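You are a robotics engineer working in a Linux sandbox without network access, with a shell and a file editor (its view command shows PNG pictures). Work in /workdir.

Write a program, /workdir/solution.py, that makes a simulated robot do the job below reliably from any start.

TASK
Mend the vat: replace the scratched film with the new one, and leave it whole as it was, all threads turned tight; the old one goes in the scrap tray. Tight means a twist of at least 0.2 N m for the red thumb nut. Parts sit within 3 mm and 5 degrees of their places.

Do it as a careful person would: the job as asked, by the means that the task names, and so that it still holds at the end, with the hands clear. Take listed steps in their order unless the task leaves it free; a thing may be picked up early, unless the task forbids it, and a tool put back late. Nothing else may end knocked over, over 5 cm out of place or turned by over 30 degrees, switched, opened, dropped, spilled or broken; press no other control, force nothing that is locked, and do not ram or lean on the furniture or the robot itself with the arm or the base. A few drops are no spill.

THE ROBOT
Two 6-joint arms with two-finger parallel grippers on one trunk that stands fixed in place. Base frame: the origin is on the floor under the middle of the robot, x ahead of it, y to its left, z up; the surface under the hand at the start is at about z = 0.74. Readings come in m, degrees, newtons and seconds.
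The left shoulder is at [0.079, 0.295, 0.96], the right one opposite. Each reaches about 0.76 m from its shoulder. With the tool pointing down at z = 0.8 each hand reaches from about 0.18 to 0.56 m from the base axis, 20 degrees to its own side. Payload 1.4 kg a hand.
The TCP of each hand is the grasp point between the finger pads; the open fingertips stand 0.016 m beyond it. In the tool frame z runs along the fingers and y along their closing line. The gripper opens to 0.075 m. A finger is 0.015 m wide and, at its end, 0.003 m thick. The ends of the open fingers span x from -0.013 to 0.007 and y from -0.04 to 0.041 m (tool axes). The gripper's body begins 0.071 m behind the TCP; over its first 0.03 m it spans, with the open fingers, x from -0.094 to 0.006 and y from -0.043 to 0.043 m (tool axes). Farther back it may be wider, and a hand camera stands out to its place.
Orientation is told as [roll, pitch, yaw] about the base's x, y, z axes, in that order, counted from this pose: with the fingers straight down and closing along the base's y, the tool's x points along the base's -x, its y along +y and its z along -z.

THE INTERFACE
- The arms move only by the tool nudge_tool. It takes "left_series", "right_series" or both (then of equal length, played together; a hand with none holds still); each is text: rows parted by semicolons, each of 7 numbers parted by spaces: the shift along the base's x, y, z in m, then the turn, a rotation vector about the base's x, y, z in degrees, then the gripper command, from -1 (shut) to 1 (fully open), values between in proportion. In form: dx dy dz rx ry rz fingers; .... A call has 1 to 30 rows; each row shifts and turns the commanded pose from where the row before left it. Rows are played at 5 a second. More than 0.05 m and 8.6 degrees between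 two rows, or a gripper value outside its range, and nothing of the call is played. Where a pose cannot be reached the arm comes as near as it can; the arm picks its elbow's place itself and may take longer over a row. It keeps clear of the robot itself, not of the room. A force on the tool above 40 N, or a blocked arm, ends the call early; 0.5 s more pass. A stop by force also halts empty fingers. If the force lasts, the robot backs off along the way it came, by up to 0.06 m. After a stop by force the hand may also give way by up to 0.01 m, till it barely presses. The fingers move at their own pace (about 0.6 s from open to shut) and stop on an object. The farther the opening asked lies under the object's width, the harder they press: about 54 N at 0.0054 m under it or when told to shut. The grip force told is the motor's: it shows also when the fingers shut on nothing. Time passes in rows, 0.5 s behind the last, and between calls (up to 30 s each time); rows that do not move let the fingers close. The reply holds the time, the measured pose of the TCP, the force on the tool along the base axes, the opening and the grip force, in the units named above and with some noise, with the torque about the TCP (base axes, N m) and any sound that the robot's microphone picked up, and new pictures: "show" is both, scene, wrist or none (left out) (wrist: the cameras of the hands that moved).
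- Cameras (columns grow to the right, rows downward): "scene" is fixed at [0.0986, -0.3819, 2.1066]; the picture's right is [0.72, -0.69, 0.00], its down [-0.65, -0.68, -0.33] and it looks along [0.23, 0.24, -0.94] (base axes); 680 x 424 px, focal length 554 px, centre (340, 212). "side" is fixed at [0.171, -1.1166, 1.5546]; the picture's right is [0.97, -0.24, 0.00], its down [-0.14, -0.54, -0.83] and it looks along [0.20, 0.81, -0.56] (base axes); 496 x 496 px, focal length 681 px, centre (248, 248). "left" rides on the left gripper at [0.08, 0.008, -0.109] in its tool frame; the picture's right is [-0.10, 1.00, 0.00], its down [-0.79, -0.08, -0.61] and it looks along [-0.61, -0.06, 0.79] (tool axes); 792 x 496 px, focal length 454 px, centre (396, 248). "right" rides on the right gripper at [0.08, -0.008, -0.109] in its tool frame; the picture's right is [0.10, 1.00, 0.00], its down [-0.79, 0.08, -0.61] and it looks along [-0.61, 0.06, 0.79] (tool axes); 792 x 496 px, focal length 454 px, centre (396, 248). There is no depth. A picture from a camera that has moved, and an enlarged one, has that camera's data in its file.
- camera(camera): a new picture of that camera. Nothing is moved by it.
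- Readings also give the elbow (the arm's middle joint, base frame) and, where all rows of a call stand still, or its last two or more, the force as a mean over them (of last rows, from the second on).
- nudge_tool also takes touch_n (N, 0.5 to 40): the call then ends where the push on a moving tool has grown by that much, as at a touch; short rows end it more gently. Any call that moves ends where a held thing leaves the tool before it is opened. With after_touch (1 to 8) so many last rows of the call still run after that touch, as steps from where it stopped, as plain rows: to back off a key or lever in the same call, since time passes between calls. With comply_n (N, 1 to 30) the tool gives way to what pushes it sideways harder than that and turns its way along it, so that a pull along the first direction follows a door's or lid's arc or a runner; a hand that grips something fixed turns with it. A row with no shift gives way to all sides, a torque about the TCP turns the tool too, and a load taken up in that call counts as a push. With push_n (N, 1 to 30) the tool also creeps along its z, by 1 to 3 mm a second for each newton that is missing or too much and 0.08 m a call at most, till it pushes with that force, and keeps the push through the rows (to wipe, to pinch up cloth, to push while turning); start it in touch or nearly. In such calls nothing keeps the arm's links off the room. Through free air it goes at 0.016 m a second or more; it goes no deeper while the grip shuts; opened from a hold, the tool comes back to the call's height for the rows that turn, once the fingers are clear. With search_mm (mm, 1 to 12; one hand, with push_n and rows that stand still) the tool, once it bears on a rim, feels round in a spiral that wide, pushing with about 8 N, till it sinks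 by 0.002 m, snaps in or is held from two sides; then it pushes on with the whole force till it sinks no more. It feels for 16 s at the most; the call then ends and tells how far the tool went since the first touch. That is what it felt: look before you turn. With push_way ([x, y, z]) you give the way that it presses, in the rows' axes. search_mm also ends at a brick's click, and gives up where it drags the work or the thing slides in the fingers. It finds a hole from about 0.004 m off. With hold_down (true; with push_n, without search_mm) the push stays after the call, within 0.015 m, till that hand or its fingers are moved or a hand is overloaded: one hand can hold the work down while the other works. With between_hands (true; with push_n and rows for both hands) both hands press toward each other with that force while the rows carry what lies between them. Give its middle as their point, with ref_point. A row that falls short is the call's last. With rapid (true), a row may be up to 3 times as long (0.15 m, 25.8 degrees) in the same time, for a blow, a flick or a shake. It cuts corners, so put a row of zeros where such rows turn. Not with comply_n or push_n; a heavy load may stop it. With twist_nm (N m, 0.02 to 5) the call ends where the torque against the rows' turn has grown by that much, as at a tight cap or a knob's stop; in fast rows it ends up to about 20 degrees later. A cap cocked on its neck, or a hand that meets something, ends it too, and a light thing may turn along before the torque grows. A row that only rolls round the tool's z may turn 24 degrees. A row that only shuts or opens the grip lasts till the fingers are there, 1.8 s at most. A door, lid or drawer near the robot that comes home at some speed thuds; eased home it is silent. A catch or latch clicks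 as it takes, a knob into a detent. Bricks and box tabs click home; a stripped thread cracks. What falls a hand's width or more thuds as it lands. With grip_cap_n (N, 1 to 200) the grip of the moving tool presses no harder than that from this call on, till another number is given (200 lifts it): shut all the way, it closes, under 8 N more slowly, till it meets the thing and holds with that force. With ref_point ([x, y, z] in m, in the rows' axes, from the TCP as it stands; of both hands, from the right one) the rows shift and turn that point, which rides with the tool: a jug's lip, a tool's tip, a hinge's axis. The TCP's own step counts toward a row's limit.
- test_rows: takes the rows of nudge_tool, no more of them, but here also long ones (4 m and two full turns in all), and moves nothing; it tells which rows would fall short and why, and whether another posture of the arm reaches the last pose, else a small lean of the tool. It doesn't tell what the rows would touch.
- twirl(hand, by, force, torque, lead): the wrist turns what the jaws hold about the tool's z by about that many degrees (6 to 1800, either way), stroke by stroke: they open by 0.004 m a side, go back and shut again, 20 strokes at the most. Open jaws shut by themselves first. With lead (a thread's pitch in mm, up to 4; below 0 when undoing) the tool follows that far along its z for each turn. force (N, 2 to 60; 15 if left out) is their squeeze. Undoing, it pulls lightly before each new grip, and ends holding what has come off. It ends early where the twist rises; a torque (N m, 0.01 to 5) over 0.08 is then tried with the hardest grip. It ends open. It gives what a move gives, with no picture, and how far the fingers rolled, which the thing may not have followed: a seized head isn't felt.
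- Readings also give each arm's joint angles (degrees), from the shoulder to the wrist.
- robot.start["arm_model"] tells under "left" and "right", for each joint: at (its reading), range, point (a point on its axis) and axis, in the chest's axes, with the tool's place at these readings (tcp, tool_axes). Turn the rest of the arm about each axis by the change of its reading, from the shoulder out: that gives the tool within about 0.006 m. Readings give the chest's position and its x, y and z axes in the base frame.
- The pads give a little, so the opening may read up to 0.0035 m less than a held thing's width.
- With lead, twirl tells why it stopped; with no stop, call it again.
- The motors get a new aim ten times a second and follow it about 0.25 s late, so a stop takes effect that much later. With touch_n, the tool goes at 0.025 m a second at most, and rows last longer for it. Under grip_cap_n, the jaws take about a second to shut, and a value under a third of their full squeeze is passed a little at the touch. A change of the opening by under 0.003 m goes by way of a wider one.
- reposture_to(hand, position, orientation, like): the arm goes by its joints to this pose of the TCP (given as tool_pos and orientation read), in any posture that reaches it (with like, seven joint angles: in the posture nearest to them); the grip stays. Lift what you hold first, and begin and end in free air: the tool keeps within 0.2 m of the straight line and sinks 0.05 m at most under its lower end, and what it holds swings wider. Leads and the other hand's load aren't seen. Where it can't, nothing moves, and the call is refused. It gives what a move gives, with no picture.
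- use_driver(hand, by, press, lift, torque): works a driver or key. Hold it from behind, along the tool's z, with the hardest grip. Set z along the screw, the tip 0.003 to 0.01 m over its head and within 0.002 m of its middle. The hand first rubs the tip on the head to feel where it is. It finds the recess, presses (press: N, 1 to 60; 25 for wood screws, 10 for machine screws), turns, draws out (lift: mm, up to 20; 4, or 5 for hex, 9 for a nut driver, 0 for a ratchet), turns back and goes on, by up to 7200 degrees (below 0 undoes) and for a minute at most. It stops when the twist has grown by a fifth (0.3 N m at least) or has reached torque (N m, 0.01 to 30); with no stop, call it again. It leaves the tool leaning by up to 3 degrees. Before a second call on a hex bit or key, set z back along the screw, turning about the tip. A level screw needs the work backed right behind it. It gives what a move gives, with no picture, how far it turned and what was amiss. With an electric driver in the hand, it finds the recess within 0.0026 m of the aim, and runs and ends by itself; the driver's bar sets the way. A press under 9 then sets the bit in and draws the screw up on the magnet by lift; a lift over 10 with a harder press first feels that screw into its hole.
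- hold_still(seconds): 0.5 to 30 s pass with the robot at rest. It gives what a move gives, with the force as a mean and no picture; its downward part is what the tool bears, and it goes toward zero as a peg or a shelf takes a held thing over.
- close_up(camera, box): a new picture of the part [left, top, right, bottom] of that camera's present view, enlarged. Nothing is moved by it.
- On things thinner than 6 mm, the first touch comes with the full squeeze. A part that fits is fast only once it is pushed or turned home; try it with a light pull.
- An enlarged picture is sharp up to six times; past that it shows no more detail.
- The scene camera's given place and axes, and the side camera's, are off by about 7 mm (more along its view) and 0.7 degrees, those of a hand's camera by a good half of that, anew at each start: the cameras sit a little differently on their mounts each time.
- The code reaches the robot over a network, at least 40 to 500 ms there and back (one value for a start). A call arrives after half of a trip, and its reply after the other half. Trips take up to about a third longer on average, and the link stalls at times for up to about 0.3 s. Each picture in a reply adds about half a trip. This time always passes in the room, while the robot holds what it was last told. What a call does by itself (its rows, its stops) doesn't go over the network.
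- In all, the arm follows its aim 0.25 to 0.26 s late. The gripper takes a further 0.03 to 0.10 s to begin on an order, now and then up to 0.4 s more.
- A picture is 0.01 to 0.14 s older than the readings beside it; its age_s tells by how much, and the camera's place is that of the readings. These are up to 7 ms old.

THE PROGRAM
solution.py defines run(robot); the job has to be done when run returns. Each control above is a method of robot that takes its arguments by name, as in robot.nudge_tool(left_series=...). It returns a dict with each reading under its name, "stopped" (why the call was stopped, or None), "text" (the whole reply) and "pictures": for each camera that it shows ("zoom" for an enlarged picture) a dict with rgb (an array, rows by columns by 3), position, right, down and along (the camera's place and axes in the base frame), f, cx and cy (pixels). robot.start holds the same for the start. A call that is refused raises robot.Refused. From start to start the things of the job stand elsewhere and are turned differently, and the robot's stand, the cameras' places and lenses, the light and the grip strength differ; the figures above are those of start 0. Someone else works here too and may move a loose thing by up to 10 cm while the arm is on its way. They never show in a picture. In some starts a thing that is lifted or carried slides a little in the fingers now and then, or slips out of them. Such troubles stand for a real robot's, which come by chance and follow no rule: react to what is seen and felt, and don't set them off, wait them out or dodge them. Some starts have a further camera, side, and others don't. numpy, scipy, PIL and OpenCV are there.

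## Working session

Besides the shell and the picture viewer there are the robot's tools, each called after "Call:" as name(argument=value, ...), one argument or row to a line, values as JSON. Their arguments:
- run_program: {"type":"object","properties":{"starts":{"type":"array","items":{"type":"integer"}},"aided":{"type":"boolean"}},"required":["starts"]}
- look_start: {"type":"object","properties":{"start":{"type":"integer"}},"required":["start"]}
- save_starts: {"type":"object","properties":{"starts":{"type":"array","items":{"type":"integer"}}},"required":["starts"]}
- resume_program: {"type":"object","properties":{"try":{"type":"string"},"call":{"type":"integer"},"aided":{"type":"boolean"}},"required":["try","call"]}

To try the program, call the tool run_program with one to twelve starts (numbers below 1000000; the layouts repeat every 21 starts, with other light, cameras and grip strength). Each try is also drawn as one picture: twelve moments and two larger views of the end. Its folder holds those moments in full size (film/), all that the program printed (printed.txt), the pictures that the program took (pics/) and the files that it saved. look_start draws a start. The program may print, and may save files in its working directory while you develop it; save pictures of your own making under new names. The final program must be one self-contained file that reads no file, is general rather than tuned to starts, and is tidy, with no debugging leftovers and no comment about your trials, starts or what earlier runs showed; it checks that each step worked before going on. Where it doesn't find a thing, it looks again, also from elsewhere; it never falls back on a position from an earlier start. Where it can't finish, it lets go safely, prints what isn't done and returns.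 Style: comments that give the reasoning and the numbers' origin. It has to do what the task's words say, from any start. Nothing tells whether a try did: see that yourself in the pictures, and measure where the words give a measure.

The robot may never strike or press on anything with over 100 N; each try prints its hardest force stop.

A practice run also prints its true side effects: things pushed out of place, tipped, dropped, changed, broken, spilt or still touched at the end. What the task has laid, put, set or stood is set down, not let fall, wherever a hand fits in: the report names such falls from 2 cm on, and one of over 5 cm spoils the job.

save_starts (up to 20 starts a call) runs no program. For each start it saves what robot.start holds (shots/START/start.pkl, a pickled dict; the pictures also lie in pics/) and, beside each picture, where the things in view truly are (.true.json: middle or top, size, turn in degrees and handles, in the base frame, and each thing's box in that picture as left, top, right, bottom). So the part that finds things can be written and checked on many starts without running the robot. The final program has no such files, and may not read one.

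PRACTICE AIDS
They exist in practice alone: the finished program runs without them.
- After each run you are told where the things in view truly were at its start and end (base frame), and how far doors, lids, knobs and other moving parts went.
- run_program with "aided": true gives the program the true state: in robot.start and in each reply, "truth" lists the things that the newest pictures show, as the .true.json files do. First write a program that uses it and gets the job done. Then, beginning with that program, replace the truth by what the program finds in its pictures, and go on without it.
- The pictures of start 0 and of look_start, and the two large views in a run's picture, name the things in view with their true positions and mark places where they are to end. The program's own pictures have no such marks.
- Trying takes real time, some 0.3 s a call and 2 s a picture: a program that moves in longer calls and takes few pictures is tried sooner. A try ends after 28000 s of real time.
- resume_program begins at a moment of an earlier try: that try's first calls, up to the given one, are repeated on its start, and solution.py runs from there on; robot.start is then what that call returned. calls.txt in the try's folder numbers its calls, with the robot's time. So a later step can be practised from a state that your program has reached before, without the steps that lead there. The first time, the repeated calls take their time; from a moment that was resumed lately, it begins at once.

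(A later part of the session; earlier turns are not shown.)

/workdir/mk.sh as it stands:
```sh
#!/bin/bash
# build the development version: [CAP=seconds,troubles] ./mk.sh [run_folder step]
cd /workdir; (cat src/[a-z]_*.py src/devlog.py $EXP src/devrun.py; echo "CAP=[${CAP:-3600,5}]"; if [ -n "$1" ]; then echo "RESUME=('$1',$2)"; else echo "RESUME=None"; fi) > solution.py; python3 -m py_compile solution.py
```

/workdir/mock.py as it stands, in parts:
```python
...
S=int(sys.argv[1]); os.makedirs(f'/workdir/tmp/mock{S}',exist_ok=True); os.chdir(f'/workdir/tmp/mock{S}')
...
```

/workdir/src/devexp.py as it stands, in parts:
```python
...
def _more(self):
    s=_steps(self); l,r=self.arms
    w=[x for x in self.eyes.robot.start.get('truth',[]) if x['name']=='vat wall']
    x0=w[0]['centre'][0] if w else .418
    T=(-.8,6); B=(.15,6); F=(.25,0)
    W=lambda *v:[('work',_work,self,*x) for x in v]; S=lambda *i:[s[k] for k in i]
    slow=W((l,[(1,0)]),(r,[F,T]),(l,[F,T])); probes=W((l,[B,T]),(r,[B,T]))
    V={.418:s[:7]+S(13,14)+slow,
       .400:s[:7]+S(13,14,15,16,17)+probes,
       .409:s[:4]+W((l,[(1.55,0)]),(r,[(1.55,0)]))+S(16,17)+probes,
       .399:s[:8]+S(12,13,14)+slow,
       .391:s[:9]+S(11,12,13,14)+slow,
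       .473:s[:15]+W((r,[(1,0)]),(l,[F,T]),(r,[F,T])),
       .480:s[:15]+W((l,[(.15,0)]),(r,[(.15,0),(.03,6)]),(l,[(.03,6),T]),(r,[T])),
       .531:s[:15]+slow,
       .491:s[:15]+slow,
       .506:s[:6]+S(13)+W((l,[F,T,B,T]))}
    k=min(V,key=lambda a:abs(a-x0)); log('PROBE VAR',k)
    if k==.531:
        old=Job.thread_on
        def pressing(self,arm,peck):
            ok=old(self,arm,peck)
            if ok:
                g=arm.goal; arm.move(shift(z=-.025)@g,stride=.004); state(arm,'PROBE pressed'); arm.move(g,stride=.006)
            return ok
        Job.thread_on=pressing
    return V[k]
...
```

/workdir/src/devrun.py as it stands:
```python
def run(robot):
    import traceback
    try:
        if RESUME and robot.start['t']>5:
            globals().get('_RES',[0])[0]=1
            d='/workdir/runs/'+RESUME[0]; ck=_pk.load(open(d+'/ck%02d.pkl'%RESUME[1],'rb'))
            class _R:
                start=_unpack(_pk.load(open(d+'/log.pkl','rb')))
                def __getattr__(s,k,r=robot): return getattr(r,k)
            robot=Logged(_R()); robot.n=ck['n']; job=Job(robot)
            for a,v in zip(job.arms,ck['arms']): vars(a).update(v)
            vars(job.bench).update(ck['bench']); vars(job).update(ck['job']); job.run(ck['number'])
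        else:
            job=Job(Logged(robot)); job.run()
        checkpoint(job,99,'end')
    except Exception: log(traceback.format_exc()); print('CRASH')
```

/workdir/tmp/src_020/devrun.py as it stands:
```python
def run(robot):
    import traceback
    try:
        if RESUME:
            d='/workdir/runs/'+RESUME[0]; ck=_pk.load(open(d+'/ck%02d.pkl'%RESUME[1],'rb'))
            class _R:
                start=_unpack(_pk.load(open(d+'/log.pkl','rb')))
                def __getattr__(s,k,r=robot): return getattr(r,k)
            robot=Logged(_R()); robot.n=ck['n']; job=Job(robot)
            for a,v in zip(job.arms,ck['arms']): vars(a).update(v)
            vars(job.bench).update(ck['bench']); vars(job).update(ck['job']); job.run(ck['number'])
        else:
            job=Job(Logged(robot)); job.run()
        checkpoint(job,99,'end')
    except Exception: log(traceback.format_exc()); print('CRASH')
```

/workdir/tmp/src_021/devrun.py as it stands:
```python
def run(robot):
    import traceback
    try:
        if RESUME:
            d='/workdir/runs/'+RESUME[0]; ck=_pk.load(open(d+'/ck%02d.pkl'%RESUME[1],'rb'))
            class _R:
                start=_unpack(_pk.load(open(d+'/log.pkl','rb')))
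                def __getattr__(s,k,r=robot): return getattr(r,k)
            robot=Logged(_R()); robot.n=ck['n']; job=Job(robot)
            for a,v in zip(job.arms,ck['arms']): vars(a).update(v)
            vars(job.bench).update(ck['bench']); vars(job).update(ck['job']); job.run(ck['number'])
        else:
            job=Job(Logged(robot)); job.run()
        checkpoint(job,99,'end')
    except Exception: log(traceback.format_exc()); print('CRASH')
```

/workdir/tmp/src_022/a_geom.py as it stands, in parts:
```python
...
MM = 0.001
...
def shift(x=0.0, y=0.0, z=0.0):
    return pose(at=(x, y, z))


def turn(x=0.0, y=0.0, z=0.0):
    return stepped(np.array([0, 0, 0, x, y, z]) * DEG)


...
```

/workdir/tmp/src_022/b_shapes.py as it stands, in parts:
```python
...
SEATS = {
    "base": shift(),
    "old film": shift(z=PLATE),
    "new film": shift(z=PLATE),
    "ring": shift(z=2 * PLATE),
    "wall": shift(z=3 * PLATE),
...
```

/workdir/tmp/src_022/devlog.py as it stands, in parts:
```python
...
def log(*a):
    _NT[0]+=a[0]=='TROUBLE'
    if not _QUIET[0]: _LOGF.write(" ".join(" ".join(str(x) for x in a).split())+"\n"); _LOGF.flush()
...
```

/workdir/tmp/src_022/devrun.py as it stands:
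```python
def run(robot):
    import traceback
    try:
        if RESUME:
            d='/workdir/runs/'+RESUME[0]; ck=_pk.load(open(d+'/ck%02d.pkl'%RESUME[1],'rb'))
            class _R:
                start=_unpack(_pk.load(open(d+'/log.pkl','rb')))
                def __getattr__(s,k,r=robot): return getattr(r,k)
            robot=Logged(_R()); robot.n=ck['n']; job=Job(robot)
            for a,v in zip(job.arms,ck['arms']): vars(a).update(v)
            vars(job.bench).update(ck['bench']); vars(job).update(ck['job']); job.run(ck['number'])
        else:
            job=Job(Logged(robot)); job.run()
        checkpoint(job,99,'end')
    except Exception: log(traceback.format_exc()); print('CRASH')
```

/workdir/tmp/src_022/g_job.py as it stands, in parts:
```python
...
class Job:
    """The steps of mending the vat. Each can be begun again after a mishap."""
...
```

```bash
cd /workdir && python3 - <<'E'
s=open('src/devexp.py').read()
i=s.index("    w=[x for x in self.eyes.robot.start")
s=s[:i]+'''    w=[x for x in self.eyes.robot.start.get('truth',[]) if x['name']=='vat wall']
    x0=w[0]['centre'][0] if w else float(_os.environ.get('X0',.418))
    T=(-.8,10); B=(.15,8); F=(.15,0)
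    W=lambda *v:[('work',_work,self,*x) for x in v]; S=lambda *i:[s[k] for k in i]
    def seat(name,z,yaw=0): return [('seat',lambda: SEATS.update({name:shift(z=z*MM)@turn(z=yaw)}))]
    aside=[('aside',self.put_aside,'old film')]; on=lambda n:[('on '+n,self.put_on,n)]
    one=S(13,14)+W((r,[F,(-.1,6),T]))
    V={.418:s[:9]+aside+on('old film')+S(11,12)+one,
       .400:s[:9]+seat('wall',20)+S(12)+one,
       .409:s[:9]+seat('new film',20)+S(10,12)+one,
       .399:s[:9]+aside+seat('ring',10)+S(11)+seat('old film',20)+on('old film')+S(12)+one,
       .391:s[:9]+aside+S(10,11,12)+one,
       .473:s[:10]+seat('new film',10,180)+S(10,11,12)+one,
       .480:s[:10]+seat('new film',10,180)+S(10,11,12)+one,
       .491:s[:18]+W((r,[(.3,0),(-.1,6),T]),(l,[(.3,0),(-.1,6),T])),
       .506:s[:9]+aside+S(10)+seat('old film',20)+on('old film')+S(12)+one,
       .534:s[:10]+on('old film')+S(11,12)+one}
    k=min(V,key=lambda a:abs(a-x0)); log('PROBE VAR',k)
    return V[k]
Job.steps=_more
'''
open('src/devexp.py','w').write(s)
E
EXP=src/devexp.py CAP=5400,5 ./mk.sh; printf "9 .418\n12 .400\n14 .409\n15 .399\n11 .473\n16 .480\n20 .506\n18 .534\n19 .391\n" | xargs -P2 -L1 sh -c 'X0=$1 EXP=src/devexp.py timeout 200 python3 mock.py $0 2>&1 | tail -3 | cut -c1-150 | uniq -c' | head -40
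```

```text
      1 The vat is mended.
      1 12 t 783 cpu 58 tests 30 ['base', 'old film', 'wall'] {'left nut': np.float64(5.444943819936508), 'right nut': np.float64(3.865527631871954e-05)} home
      1 Could not aside this time: no grip takes the old film to its place.
      1 Not done: aside; on old film; put on the sealing ring; put on the wall; start the left nut; start the right nut; work
      1 9 t 517 cpu 71 tests 41 ['base', 'old film'] {'left nut': None, 'right nut': None} home [-0. -0.  0.] tray 322
      1 The vat is mended.
      1 14 t 825 cpu 59 tests 34 ['base', 'old film', 'new film', 'wall'] {'left nut': np.float64(5.4446433758128965), 'right nut': np.float64(0.0)} home [0. 
      1 Could not on old film this time: the base is not where it should be.
      1 Not done: on old film; put on the wall; start the left nut; start the right nut; work
      1 15 t 1195 cpu 169 tests 64 ['base', 'ring'] {'left nut': None, 'right nut': None} home [0. 0. 0.] tray 206
      1 Could not put on the new film this time: the new film does not go onto the studs.
      1 Not done: put on the new film; put on the sealing ring; put on the wall; start the left nut; start the right nut; work
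      1 11 t 1750 cpu 194 tests 42 ['base'] {'left nut': None, 'right nut': None} home [ -69. -129.    4.] tray 1
      1 Could not put on the new film this time: the new film does not go onto the studs.
      1 Not done: put on the new film; put on the sealing ring; put on the wall; start the left nut; start the right nut; work
      1 16 t 1768 cpu 195 tests 44 ['base'] {'left nut': None, 'right nut': None} home [-47.   1.  26.] tray 1
      1 Could not on old film this time: something lies under the old film.
      1 Not done: on old film; put on the sealing ring; put on the wall; start the left nut; start the right nut; work
      1 18 t 811 cpu 99 tests 45 ['base'] {'left nut': None, 'right nut': None} home [-145.  -51.  -30.] tray 338
      1 The vat is mended.
      1 19 t 939 cpu 60 tests 33 ['base', 'new film', 'ring', 'wall'] {'left nut': np.float64(5.444218514211159), 'right nut': np.float64(0.0)} home [12. -9. 
```

```bash
cd /workdir && ls && wc -l src/*.py && cat mk.sh
```

```text
__pycache__
dev.py
ed.py
mk.sh
mk_all.sh
mock.py
montage.py
pics
runs
shots
solution.py
src
start0
tmp
   119 src/a_geom.py
   225 src/b_shapes.py
   222 src/c_vision.py
   316 src/d_arm.py
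    51 src/devexp.py
    54 src/devlog.py
    16 src/devrun.py
   289 src/e_bench.py
    45 src/exp_base.py
   227 src/f_eyes.py
   589 src/g_job.py
    42 src/kin0.py
   109 src/vis0.py
  2304 total
#!/bin/bash
# build the development version: [CAP=seconds,troubles] ./mk.sh [run_folder step]
cd /workdir; (cat src/[a-z]_*.py src/devlog.py $EXP src/devrun.py; echo "CAP=[${CAP:-3600,5}]"; if [ -n "$1" ]; then echo "RESUME=('$1',$2)"; else echo "RESUME=None"; fi) > solution.py; python3 -m py_compile solution.py
```

```bash
cd /workdir && cat src/g_job.py | head -520
```

```text
# ----------------------------------------------------------------------------
# The job
# ----------------------------------------------------------------------------

TIGHT = 0.5  # N m as read: the 0.2 asked for, and room for the rub on the wall and in the wrist
SWINGS = ((-100, 100), (-90, 90), (-100, 60), (-60, 100), (-60, 60), (-100, 20), (-20, 100), (-35, 35))
EASING = np.cumsum([0.5] + [1] * 7 + [0.5]) / 8  # a stroke in nine rows, gentle at both ends

# A hole finds its stud from about 2 mm off, and sight is good to about 1 mm. The arm is too
# soft to rub a thing round on the studs, so after two misses it is set down beside the aim.
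PECKS = [shift(x * MM, y * MM) for x, y in
         ((0, 0), (0, 0), (2, 0), (-2, 0), (0, 2), (0, -2), (2.5, 2.5), (-2.5, -2.5), (2.5, -2.5), (-2.5, 2.5))]


class Turner:
    """An arm that turns a nut on its stud in strokes. Its yaws count from the arm's bearing."""

    def __init__(self, arm, seat):
        self.arm = arm
        self.centre(seat)
        for self.low, self.high in SWINGS:
            # Tried a little towards the other hand, to have something to spare.
            sweep = [shift(y=-8 * MM * arm.outward) @ self.at(yaw, 0) for yaw in np.linspace(self.low, self.high, 11)]
            if arm.gets_through(*sweep) and arm.can_follow(arm.route(sweep[0], 30) + sweep):
                self.stroke = (self.high - self.low) / 360  # in turns
                return
        raise Trouble(f"the {arm.side} hand has no room to turn the nut")

    def centre(self, seat):
        self.seat = lying(*seat[:2, 3], self.arm.bearing(seat), seat[2, 3])

    def nut_at(self, yaw, turns):
        """The nut's pose when it is undone by so many turns."""
        return self.seat @ shift(z=turns * PITCH) @ turn(z=yaw)

    def at(self, yaw, turns):
        return self.nut_at(yaw, np.clip(turns, 0, THREAD + 0.5)) @ NUT_GRIP

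    def sweep(self, end, turns, rise=0.0):
        start = wrapped(yaw_of(self.arm.goal @ DOWN) - yaw_of(self.seat))
        return [self.at(start + (end - start) * share, turns + rise * share) for share in EASING]

    def regrip(self, yaw, turns, anchor=False, force=200):
        """Open, swing back round the nut and take it anew."""
        arm = self.arm
        arm.follow([arm.goal] * 2 + self.sweep(yaw, turns), [2 * NUT_RADIUS + 10 * MM] * 11, rapid=True)
        state(arm, 'open')
        if anchor:
            arm.anchor()
        arm.set_grip(0, grip_cap_n=force)
        if arm.opening < 1.5 * NUT_RADIUS:
            raise Trouble("the nut is not between the fingers")

    def tighten(self):
        """Turn on in small steps with the full grip. Tells whether the twist came up to tight."""
        arm, twists = self.arm, []
        yaw = (self.low + self.high) / 2 + 30
        self.regrip(yaw, 0)
        for _ in range(15):
            yaw -= 2 if arm.twist > TIGHT / 2 else 4  # against a stop, each degree adds 0.13 N m
            arm.follow([self.at(yaw, 0)])
            state(arm, 'tighten')
            twists.append(arm.twist)
            # Weak fingers slip round the nut a little under that twist.
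            if arm.twist > TIGHT or sum(twist > 0.75 * TIGHT for twist in twists) > 4:
                return True
        return False


class Job:
    """The steps of mending the vat. Each can be begun again after a mishap."""

    def __init__(self, robot):
        self.arms = [Arm(robot, "left"), Arm(robot, "right")]
        self.bench = Bench(self.arms)
        self.eyes = Eyes(robot, self.bench)
        self.home = None   # where the vat stood
        self.lost = set()  # what has to be sought before going on

    def steps(self):
        left, right = self.arms
        return [("find the things", self.find_things),
                ("bring the vat in reach of both hands", self.bring_vat_in_reach),
                ("measure the left arm", self.eyes.calibrate, left, True),
                ("measure the right arm", self.eyes.calibrate, right, True),
                ("find room for the wall", self.reserve_room),
                ("take off the left nut", self.take_nut_off, left),
                ("take off the right nut", self.take_nut_off, right),
                ("take off the wall", self.put_aside, "wall"),
                ("take off the sealing ring", self.put_aside, "ring"),
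                ("put the old film in the tray", self.scrap_old_film),
                ("put on the new film", self.put_on, "new film"),
                ("put on the sealing ring", self.put_on, "ring"),
                ("put on the wall", self.put_on, "wall"),
                ("start the left nut", self.start_nut, left),
                ("start the right nut", self.start_nut, right),
                # One tight nut alone would lever up the wall's other end.
                ("run the left nut down", self.screw_down, left, False),
                ("screw the right nut tight", self.screw_down, right, True),
                ("screw the left nut tight", self.screw_down, left, True),
                ("put the vat back", self.put_vat_back),
                ("check the result", self.check_result)]

    def run(self, first=0):
        steps = self.steps()
        for number, (title, *step) in list(enumerate(steps))[first:]:
            checkpoint(self, number, title)
            if not self.persist(title, *step):
                with contextlib.suppress(Trouble):
                    self.let_go()
                print("Not done:", "; ".join(title for title, *_ in steps[number:]))
                return
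        print("The vat is mended.")

    def persist(self, title, step, *arguments):
        for attempt in range(8):
            try:
                if attempt:
                    self.let_go()
                    self.look_round()
                step(*arguments)
                return True
            except Trouble as trouble:
                print(f"Could not {title} this time: {trouble}.")
                log('TROUBLE', title, trouble)
                if isinstance(trouble, Lost):
                    self.lost.add(trouble.name)
        return False

    # --- Getting back to a known state

    def let_go(self):
        """Set down what is carried, and take both hands away."""
        for arm in sorted(self.arms, key=lambda arm: arm.held is not None):
            if arm.held and arm.opening < SHAPES[arm.held].width / 2:
                self.lost.add(self.bench.company(arm.held)[0])
            elif arm.held:
                self.lay_down(arm)
            if arm.grip == 0:
                self.release(arm)
        withdraw(*self.arms)

    def look_round(self):
        bench = self.bench
        for name in sorted(self.lost):
            if name != "base":
                bench.take_off(name)
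            self.eyes.seek_by_hand(name)
            self.lost.remove(name)
            if bench.is_next_on_stack(name):
                bench.put_on(name)
        self.eyes.survey(*(name for name, place in bench.places.items()
                           if name not in bench.stack[1:] and bench.room(name, [place])[0] > 0))
        if self.home is not None and bench.is_untouched and not self.workable(bench.places["base"]):
            self.bring_vat_in_reach()

    # --- Taking and putting

    def other(self, arm):
        return self.arms[arm is self.arms[0]]

    def take(self, arm, name, grip, width=None):
        """Look at a thing from just over the grip, go down and shut the fingers on it."""
        width, places = width or SHAPES[name].width, self.bench.places
        arm.travel(backed_off(places[name] @ grip, 0.05), width + PLAY)
        if self.eyes.see(arm.look(), name) > 0.01:
            arm.move(backed_off(places[name] @ grip, 0.05))
            self.eyes.see(arm.look(), name)
        goal = places[name] @ grip
        arm.move(backed_off(goal, 0.022))
        arm.settle(goal, 0.8 * MM)
        before = arm.place
        arm.set_grip(0, grip_cap_n=200)
        state(arm, 'took ' + name)
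        if abs(arm.opening - width) > 4 * MM:
            raise Trouble(f"the fingers missed the {name}")
        # Shutting centres the thing between the fingers.
        return shift(y=-(inverse(before) @ goal)[1, 3]) @ inverse(before) @ places[name]

    def pick_up(self, arm, name, grip):
        arm.load = self.take(arm, name, grip)
        arm.held = name

    def move_load(self, arm, *places, stride=0.02):
        """Move the carried thing through these poses of its own."""
        arm.burden = sum(WEIGHTS[part] for part in self.bench.company(arm.held))
        try:
            arm.move(*(place @ inverse(arm.load) for place in places), stride=stride)
        finally:
            self.bench.note(arm.held, arm.place @ arm.load)
        state(arm, 'moved ' + arm.held)
        if arm.opening < SHAPES[arm.held].width / 2:
            raise Trouble(f"the {arm.held} slipped from the fingers")

    def carry(self, arm, target):
        """Lift the carried thing, and bring it over a target."""
        rise, across = self.bench.way(arm.held, arm.goal @ arm.load, target)
        self.move_load(arm, *rise, stride=8 * MM)
        self.move_load(arm, *across)

    def set_down(self, arm, target):
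        """Lower the carried thing till it rests, and let go. The soft arm takes up the last 2 mm."""
        name = arm.held
        self.move_load(arm, shift(z=8 * MM) @ target, shift(z=-2 * MM) @ target, stride=6 * MM)
        short = self.bench.places[name][2, 3] - target[2, 3]
        if short > 2 * MM:  # stretched far out, the arm is held up by its friction
            self.move_load(arm, shift(z=-2 * MM - min(short, 6 * MM)) @ target, stride=3 * MM)
        if self.bench.places[name][2, 3] > target[2, 3] + 6 * MM:
            raise Trouble(f"something lies under the {name}")
        self.release(arm)
        if tilt_of(target) > 5:
            raise Lost(name)
        self.bench.note(name, levelled(target, target[2, 3]))
        self.eyes.see(arm.look(), name)

    def release(self, arm):
        """Let the thing bear its own weight, open the fingers, and lift them clear."""
        if arm.burden:
            arm.burden = 0.0
            arm.send([arm.wanted])
        arm.held = None
        arm.set_grip(arm.opening + PLAY)
        arm.trim = np.zeros(6)
        arm.move(backed_off(arm.place, np.clip(TRAVEL_HEIGHT - arm.place[2, 3], 0.02, 0.05)), stride=0.012)

    def lay_down(self, arm, user=None):
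        """Put the carried thing on a free spot of the table close by, handy for the arm that uses it next."""
        self.other(arm).withdraw()
        bench, name, start, user = self.bench, arm.held, arm.place @ arm.load, user or arm
        points, grip = bench.points(bench.company(name)), inverse(arm.load)
        spots = bench.free_spots(name, yaw_of(start) + np.array(turns_of(name, 30, 30)),
                                 lambda spot: apart(spot, start) + 2 * max(0, abs(user.distance(spot) - 0.35) - 0.05))
        if name in NUTS:
            attitude = pose((tool_at((0, 0, 0), 0, righting_lean(arm.load)) @ arm.load)[:3, :3])
            spots = [lying(*spot[:2, 3], arm.bearing(spot) + swing, TABLE - lowest(name, attitude)) @ attitude
                     for spot in spots[:300] for swing in (0, 60, -60)]
        elif name in bench.stack:
            spots = [spot @ SEATS[name] for spot in spots]
        for spot in spots[:900]:
            # It may land a little aside, and the hand has to get at it again.
            around = [shift(x, y) @ spot @ grip for x, y in circle(0.012, 0, 6)]
            if bench.allows(arm, around, SHAPES[name].width + PLAY, points):
                rise, across = bench.way(name, start, spot)
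                path = [place @ grip for place in (rise[-1], *across[::-2][::-1])]
                if not bench.crosses_clutter(name, across[1:]) and arm.can_follow(path + around):
                    self.carry(arm, spot)
                    self.set_down(arm, spot)
                    return
        self.lower_blindly(arm)

    def lower_blindly(self, arm):
        """For want of a free spot, rest the carried thing on whatever is under it."""
        name = arm.held
        while arm.place[2, 3] < arm.goal[2, 3] + 5 * MM:
            self.move_load(arm, shift(z=-6 * MM) @ arm.goal @ arm.load)
        self.release(arm)
        raise Lost(self.bench.company(name)[0])

    def fetch(self, name, targets):
        """Bring a frame over the best of some targets, by way of the table if no one grip suits both ends."""
        bench = self.bench
        for _ in range(3):
            withdraw(*self.arms)
            with bench.apart_from_stack(name):
                arm, grip, target = self.first_leg(name, targets)
            self.pick_up(arm, name, grip)
            bench.take_off(name)
            self.carry(arm, target)
            if any(target is wanted for wanted in targets):
                return arm, target
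            self.eyes.see_load(arm)
            self.set_down(arm, target)
        raise Trouble(f"the {name} gets no nearer to its place")

    def first_leg(self, name, targets):
        """A plan that takes a frame to a target, or to a spot from where another one does."""
        bench, start = self.bench, self.bench.places[name]
        for firm in (True, False):
            plan = bench.plan(name, targets, firm)
            if plan:
                return plan
            for spot in bench.free_spots(name, yaw_of(start) + np.array(turns_of(name, 60, 20)),
                                         lambda spot: apart(spot, start) + apart(spot, targets[0]))[:450:3]:
                with bench.supposing(name, spot):
                    onward = bench.plan(name, targets, firm)
                plan = onward and bench.plan(name, [spot], False)
                if plan:
                    return plan
        raise Trouble(f"no grip takes the {name} to its place")

    # --- The vat as a whole

    def find_things(self):
        withdraw(*self.arms)
        pictures = [self.eyes.first, self.eyes.overview()]
        self.bench.chart(pictures)
        self.eyes.survey("base", "tray", "new film")
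        self.bench.chart(pictures)  # these three no longer count as clutter
        self.home = levelled(self.bench.places["base"])
        nearer, farther = sorted(self.arms, key=lambda arm: arm.distance(self.home))
        self.eyes.calibrate(nearer, False)
        farther.errors[FOOT] = nearer.errors[FOOT]  # mostly the scene camera's error, so the same for both

    def workable(self, place):
        """Whether with the vat here each hand can turn its nut, and hold the vat for the other."""
        points = self.bench.points(self.bench.stack)
        for arm in self.arms:
            seat = place @ SEATS[arm.side + " nut"]
            nut = lying(*seat[:2, 3], arm.bearing(seat), seat[2, 3]) @ shift(0.01)
            for path in ([place @ SEATS["wall"] @ tab_grip(arm)], [nut @ turn(z=yaw) @ NUT_GRIP for yaw in (-90, 0, 90)]):
                if not self.bench.allows(arm, path, 2 * TAB_HALF + PLAY, points):
                    return False
        return True

    def films_can_be_swapped(self, place):
        """Whether with the vat here one grip takes each film all the way."""
        bench = self.bench
        with bench.supposing("base", place), bench.apart_from_stack(*bench.stack[1:]):
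            bench.places = {name: bench.places[name] for name in ("base", "old film", "new film", "tray")}
            return (bench.plan("old film", bench.tray_spots(), False)
                    and bench.plan("new film", [bench.seat("new film")], True))

    def bring_vat_in_reach(self):
        """Move the vat to where both hands work on it with ease, unless it stands flat at such a place."""
        bench = self.bench
        start = bench.places["base"]

        def strain(place):
            stretches = [arm.distance(place @ SEATS[arm.side + " nut"]) for arm in self.arms]
            return sum(abs(stretch - 0.41) for stretch in stretches) + abs(yaw_of(place) + 90) / 500

        if tilt_of(start) < 1 and self.workable(start) and self.films_can_be_swapped(start):
            return
        spots = bench.free_spots("base", range(-120, -29, 10), lambda spot: strain(spot) + 0.4 * apart(spot, start))
        spots = list(itertools.islice(filter(self.workable, spots), 60))
        for choosy, firm in ((True, True), (False, True), (False, False)):
            for spot in spots:
                if (not choosy or self.films_can_be_swapped(spot)) and self.move_vat([spot], firm):
                    return
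        if not self.workable(start):
            raise Trouble("there is no place where both hands reach the vat")

    def move_vat(self, spots, firm):
        plan = self.bench.plan("wall", [spot @ SEATS["wall"] for spot in spots], firm)
        if plan:
            arm, grip, target = plan
            log('move vat', arm.side, target[:2, 3] * 1000, yaw_of(target))
            self.other(arm).withdraw()
            self.pick_up(arm, "wall", grip)
            self.carry(arm, target)
            self.set_down(arm, target)
        return plan is not None

    def put_vat_back(self):
        """Back to where it stood, or as near to that as leaves it clear of other things."""
        spots = [shift(x, y) @ self.home for x in (0, -0.015, 0.015) for y in (0, -0.015, 0.015)]
        place = self.bench.places["base"]
        if apart(place, self.home) > 0.01 or abs(wrapped(yaw_of(place) - yaw_of(self.home))) > 5:
            withdraw(*self.arms)
            if not self.move_vat([spot for spot, room in zip(spots, self.bench.room("base", spots)) if room > 0], False):
                raise Trouble("the vat's place is taken")

    def check_result(self):
        self.eyes.survey("base", "tray", "old film")
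        self.scrap_old_film()
        withdraw(*self.arms)

    # --- The frames

    def spots_aside(self, name):
        """Poses on the table where a frame could wait, the best first. Far down the list they are thinned out."""
        bench, start = self.bench, self.bench.places[name]
        with bench.apart_from_stack(name):
            spots = bench.free_spots(name, yaw_of(start) + np.array(turns_of(name, 75, 15)), lambda spot: (
                apart(spot, start) + abs(wrapped(yaw_of(spot) - yaw_of(start))) / 600
                + min(abs(arm.distance(spot) - 0.4) for arm in self.arms)))
        return spots[:120:4] + spots[120:1200:30]

    def reserve_room(self):
        """Choose the wall's spot now, so that no nut is laid there."""
        with self.bench.apart_from_stack("wall"):
            plan = self.bench.plan("wall", self.spots_aside("wall"), True)
        self.bench.reserved = plan and plan[2]

    def put_aside(self, name):
        """Lift a frame off the studs and lay it on the table; if room is short, the ring goes on the wall."""
        bench = self.bench
        if bench.lies_apart(name, 0):
            return
        spots, bench.reserved = self.spots_aside(name), None
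        if name == "ring":
            spots.append(levelled(bench.places["wall"], TABLE + WALL))
        arm, spot = self.fetch(name, spots)
        picture = self.eyes.see_load(arm)
        if spot[2, 3] > TABLE + PLATE:
            self.eyes.see(picture, "wall")
            spot = bench.places["wall"] @ shift(z=WALL)
        self.set_down(arm, spot)

    def old_film_is_in_tray(self):
        inside = inverse(self.bench.places["tray"]) @ self.bench.places["old film"]
        return tilt_of(inside) < 3 and (abs(apply(inside, footprint("old film"))[:, :2]) < TRAY_HALF).all()

    def scrap_old_film(self):
        if self.old_film_is_in_tray():
            return
        self.eyes.survey("tray")
        with contextlib.suppress(Lost):  # the scene camera alone errs by up to 10 mm, which just does
            self.eyes.glance("tray")
        arm, spot = self.fetch("old film", self.bench.tray_spots())
        self.eyes.see_load(arm)
        self.set_down(arm, spot)
        if not self.old_film_is_in_tray():
            raise Trouble("the old film does not lie flat in the tray")

    def put_on(self, name):
        """Thread a frame onto both studs and lower it to its seat."""
        bench = self.bench
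        if name in bench.stack:
            picture = self.eyes.glance("base")
        else:
            arm, _ = self.fetch(name, [bench.seat(name)])
            if not any(self.thread_on(arm, peck) for peck in PECKS):
                raise Trouble(f"the {name} does not go onto the studs")
            bench.put_on(name)
            self.release(arm)
            picture = arm.look()
            self.eyes.see(picture, "base")
        self.eyes.see_part(picture, name, bench.seat(name), slack_of(1, 0.5, 0.2, 0.5))

    def thread_on(self, arm, peck):
        """Try once to lower the carried frame along the studs. Tells whether it got to its seat."""
        name = arm.held
        self.eyes.see(self.eyes.see_load(arm), "base")
        seat = self.bench.seat(name)
        drop = STUD_TOP - SEATS[name][2, 3] - (WALL - WALL_TAB if name == "wall" else 0.0)
        self.touch_down(arm, seat @ peck @ shift(z=drop), 8 * MM)
        for level in (drop - 8 * MM, max(drop - 0.02, 0), -2 * MM):
            # From here on the studs guide the frame, and the arm stays where they hold it.
            self.move_load(arm, slid(shift(z=level) @ seat, arm.place @ arm.load), stride=5 * MM)
            holes = apply(inverse(seat) @ arm.place @ arm.load, [(STUD_X, 0, 0), (-STUD_X, 0, 0)])
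            log('   holes', round(level * 1000), (holes - [(STUD_X, 0, 0), (-STUD_X, 0, 0)]) * 1000)
            if holes[:, 2].max() > level + 5 * MM:
                self.move_load(arm, slid(shift(z=drop + CLEARANCE) @ seat, arm.place @ arm.load), stride=5 * MM)
                return False
        return True

    def touch_down(self, arm, resting, depth):
        """Aim the carried thing just over the studs' ends and go slowly down. Each mm that it
        falls short presses with about 0.3 N."""
        arm.settle(shift(z=4 * MM) @ resting @ inverse(arm.load), 0.6 * MM)
        self.move_load(arm, shift(z=-depth) @ resting, stride=2 * MM)

    # --- The nuts

    def hold_vat(self, arm):
        """Hold the vat by a tab: it is so light that it would turn along with a nut."""
        self.other(arm).withdraw()
        self.take(arm, "wall", tab_grip(arm), 2 * TAB_HALF)

    def grip_seated_nut(self, arm, nut):
        """Look at a nut on its stud, and bring the open fingers round it."""
        turner = Turner(arm, self.bench.seat(nut))
        arm.travel(shift(z=0.03) @ turner.at(0, 0), 2 * NUT_RADIUS + 10 * MM)
        picture = arm.look()
        self.eyes.see(picture, "base")
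        place = self.eyes.see_part(picture, nut, self.bench.places[nut], slack_of(1, 0.2, 0.1, 0.1))
        turner.centre(slid(self.bench.seat(nut), place))
        arm.settle(turner.at(0, self.bench.undone[nut]), 1.5 * MM)
        return turner

    def comes_off(self, arm, pull):
        """Whether the held nut follows the hand up. Each mm that it doesn't pulls with about 0.4 N."""
        before, goal = arm.place[2, 3], arm.goal
        arm.move(raised(goal, before + pull), stride=2.5 * MM)
        state(arm, 'pull %.1f' % ((arm.place[2, 3] - before) * 1000))
        if arm.place[2, 3] > before + pull / 2:
            return True
        arm.move(raised(goal, before), stride=4 * MM)
        return False

    def take_nut_off(self, arm):
        nut = arm.side + " nut"
        if nut in self.bench.stack:
            self.unscrew(arm, nut)
        self.make_handy(arm, nut)

    def unscrew(self, arm, nut):
        holder = self.other(arm)
        self.hold_vat(holder)
        turner = self.grip_seated_nut(arm, nut)
        for number in range(int(1.6 * THREAD / turner.stroke)):
            turner.regrip(turner.low, self.bench.undone[nut], anchor=number % 3 == 2)
            arm.follow(turner.sweep(turner.high, self.bench.undone[nut], turner.stroke), rapid=True)
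            self.bench.undone[nut] += turner.stroke
            state(arm, 'undone %.2f' % self.bench.undone[nut])
            # Near the thread's end the fingers may open only on a nut that is still fast.
            if self.bench.undone[nut] > THREAD - 0.6 and self.comes_off(arm, 12 * MM):
                break
        else:
            raise Trouble(f"the {nut} does not come off")
        self.bench.take_off(nut)
        arm.held, arm.load = nut, inverse(NUT_GRIP)
        self.move_load(arm, *(shift(z=0.02) @ turner.nut_at(yaw, 0) for yaw in (turner.high, 0)))
        self.release(holder)
        self.eyes.see_load(arm)
        self.lay_down(arm)

    def nut_grip(self, arm, nut, leans):
        """A grip on a loose nut that is clear of its neighbours, or None."""
        place, points = self.bench.places[nut], self.bench.points([nut])
        self.other(arm).withdraw()
        return next((grip for grip in nut_grips(arm, place, leans)
                     if self.bench.allows(arm, [place @ grip], 2 * NUT_RADIUS + PLAY, points)
                     and arm.can_follow(arm.route(shift(-6 * MM) @ place @ grip, 30))), None)

    def make_handy(self, user, nut):
        """See to it that a loose nut stands upright where its arm can take it for turning. Gives that grip."""
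        for _ in range(4):
            grip = self.nut_grip(user, nut, [NUT_LEAN]) if self.bench.lies_apart(nut, 0) else None
```

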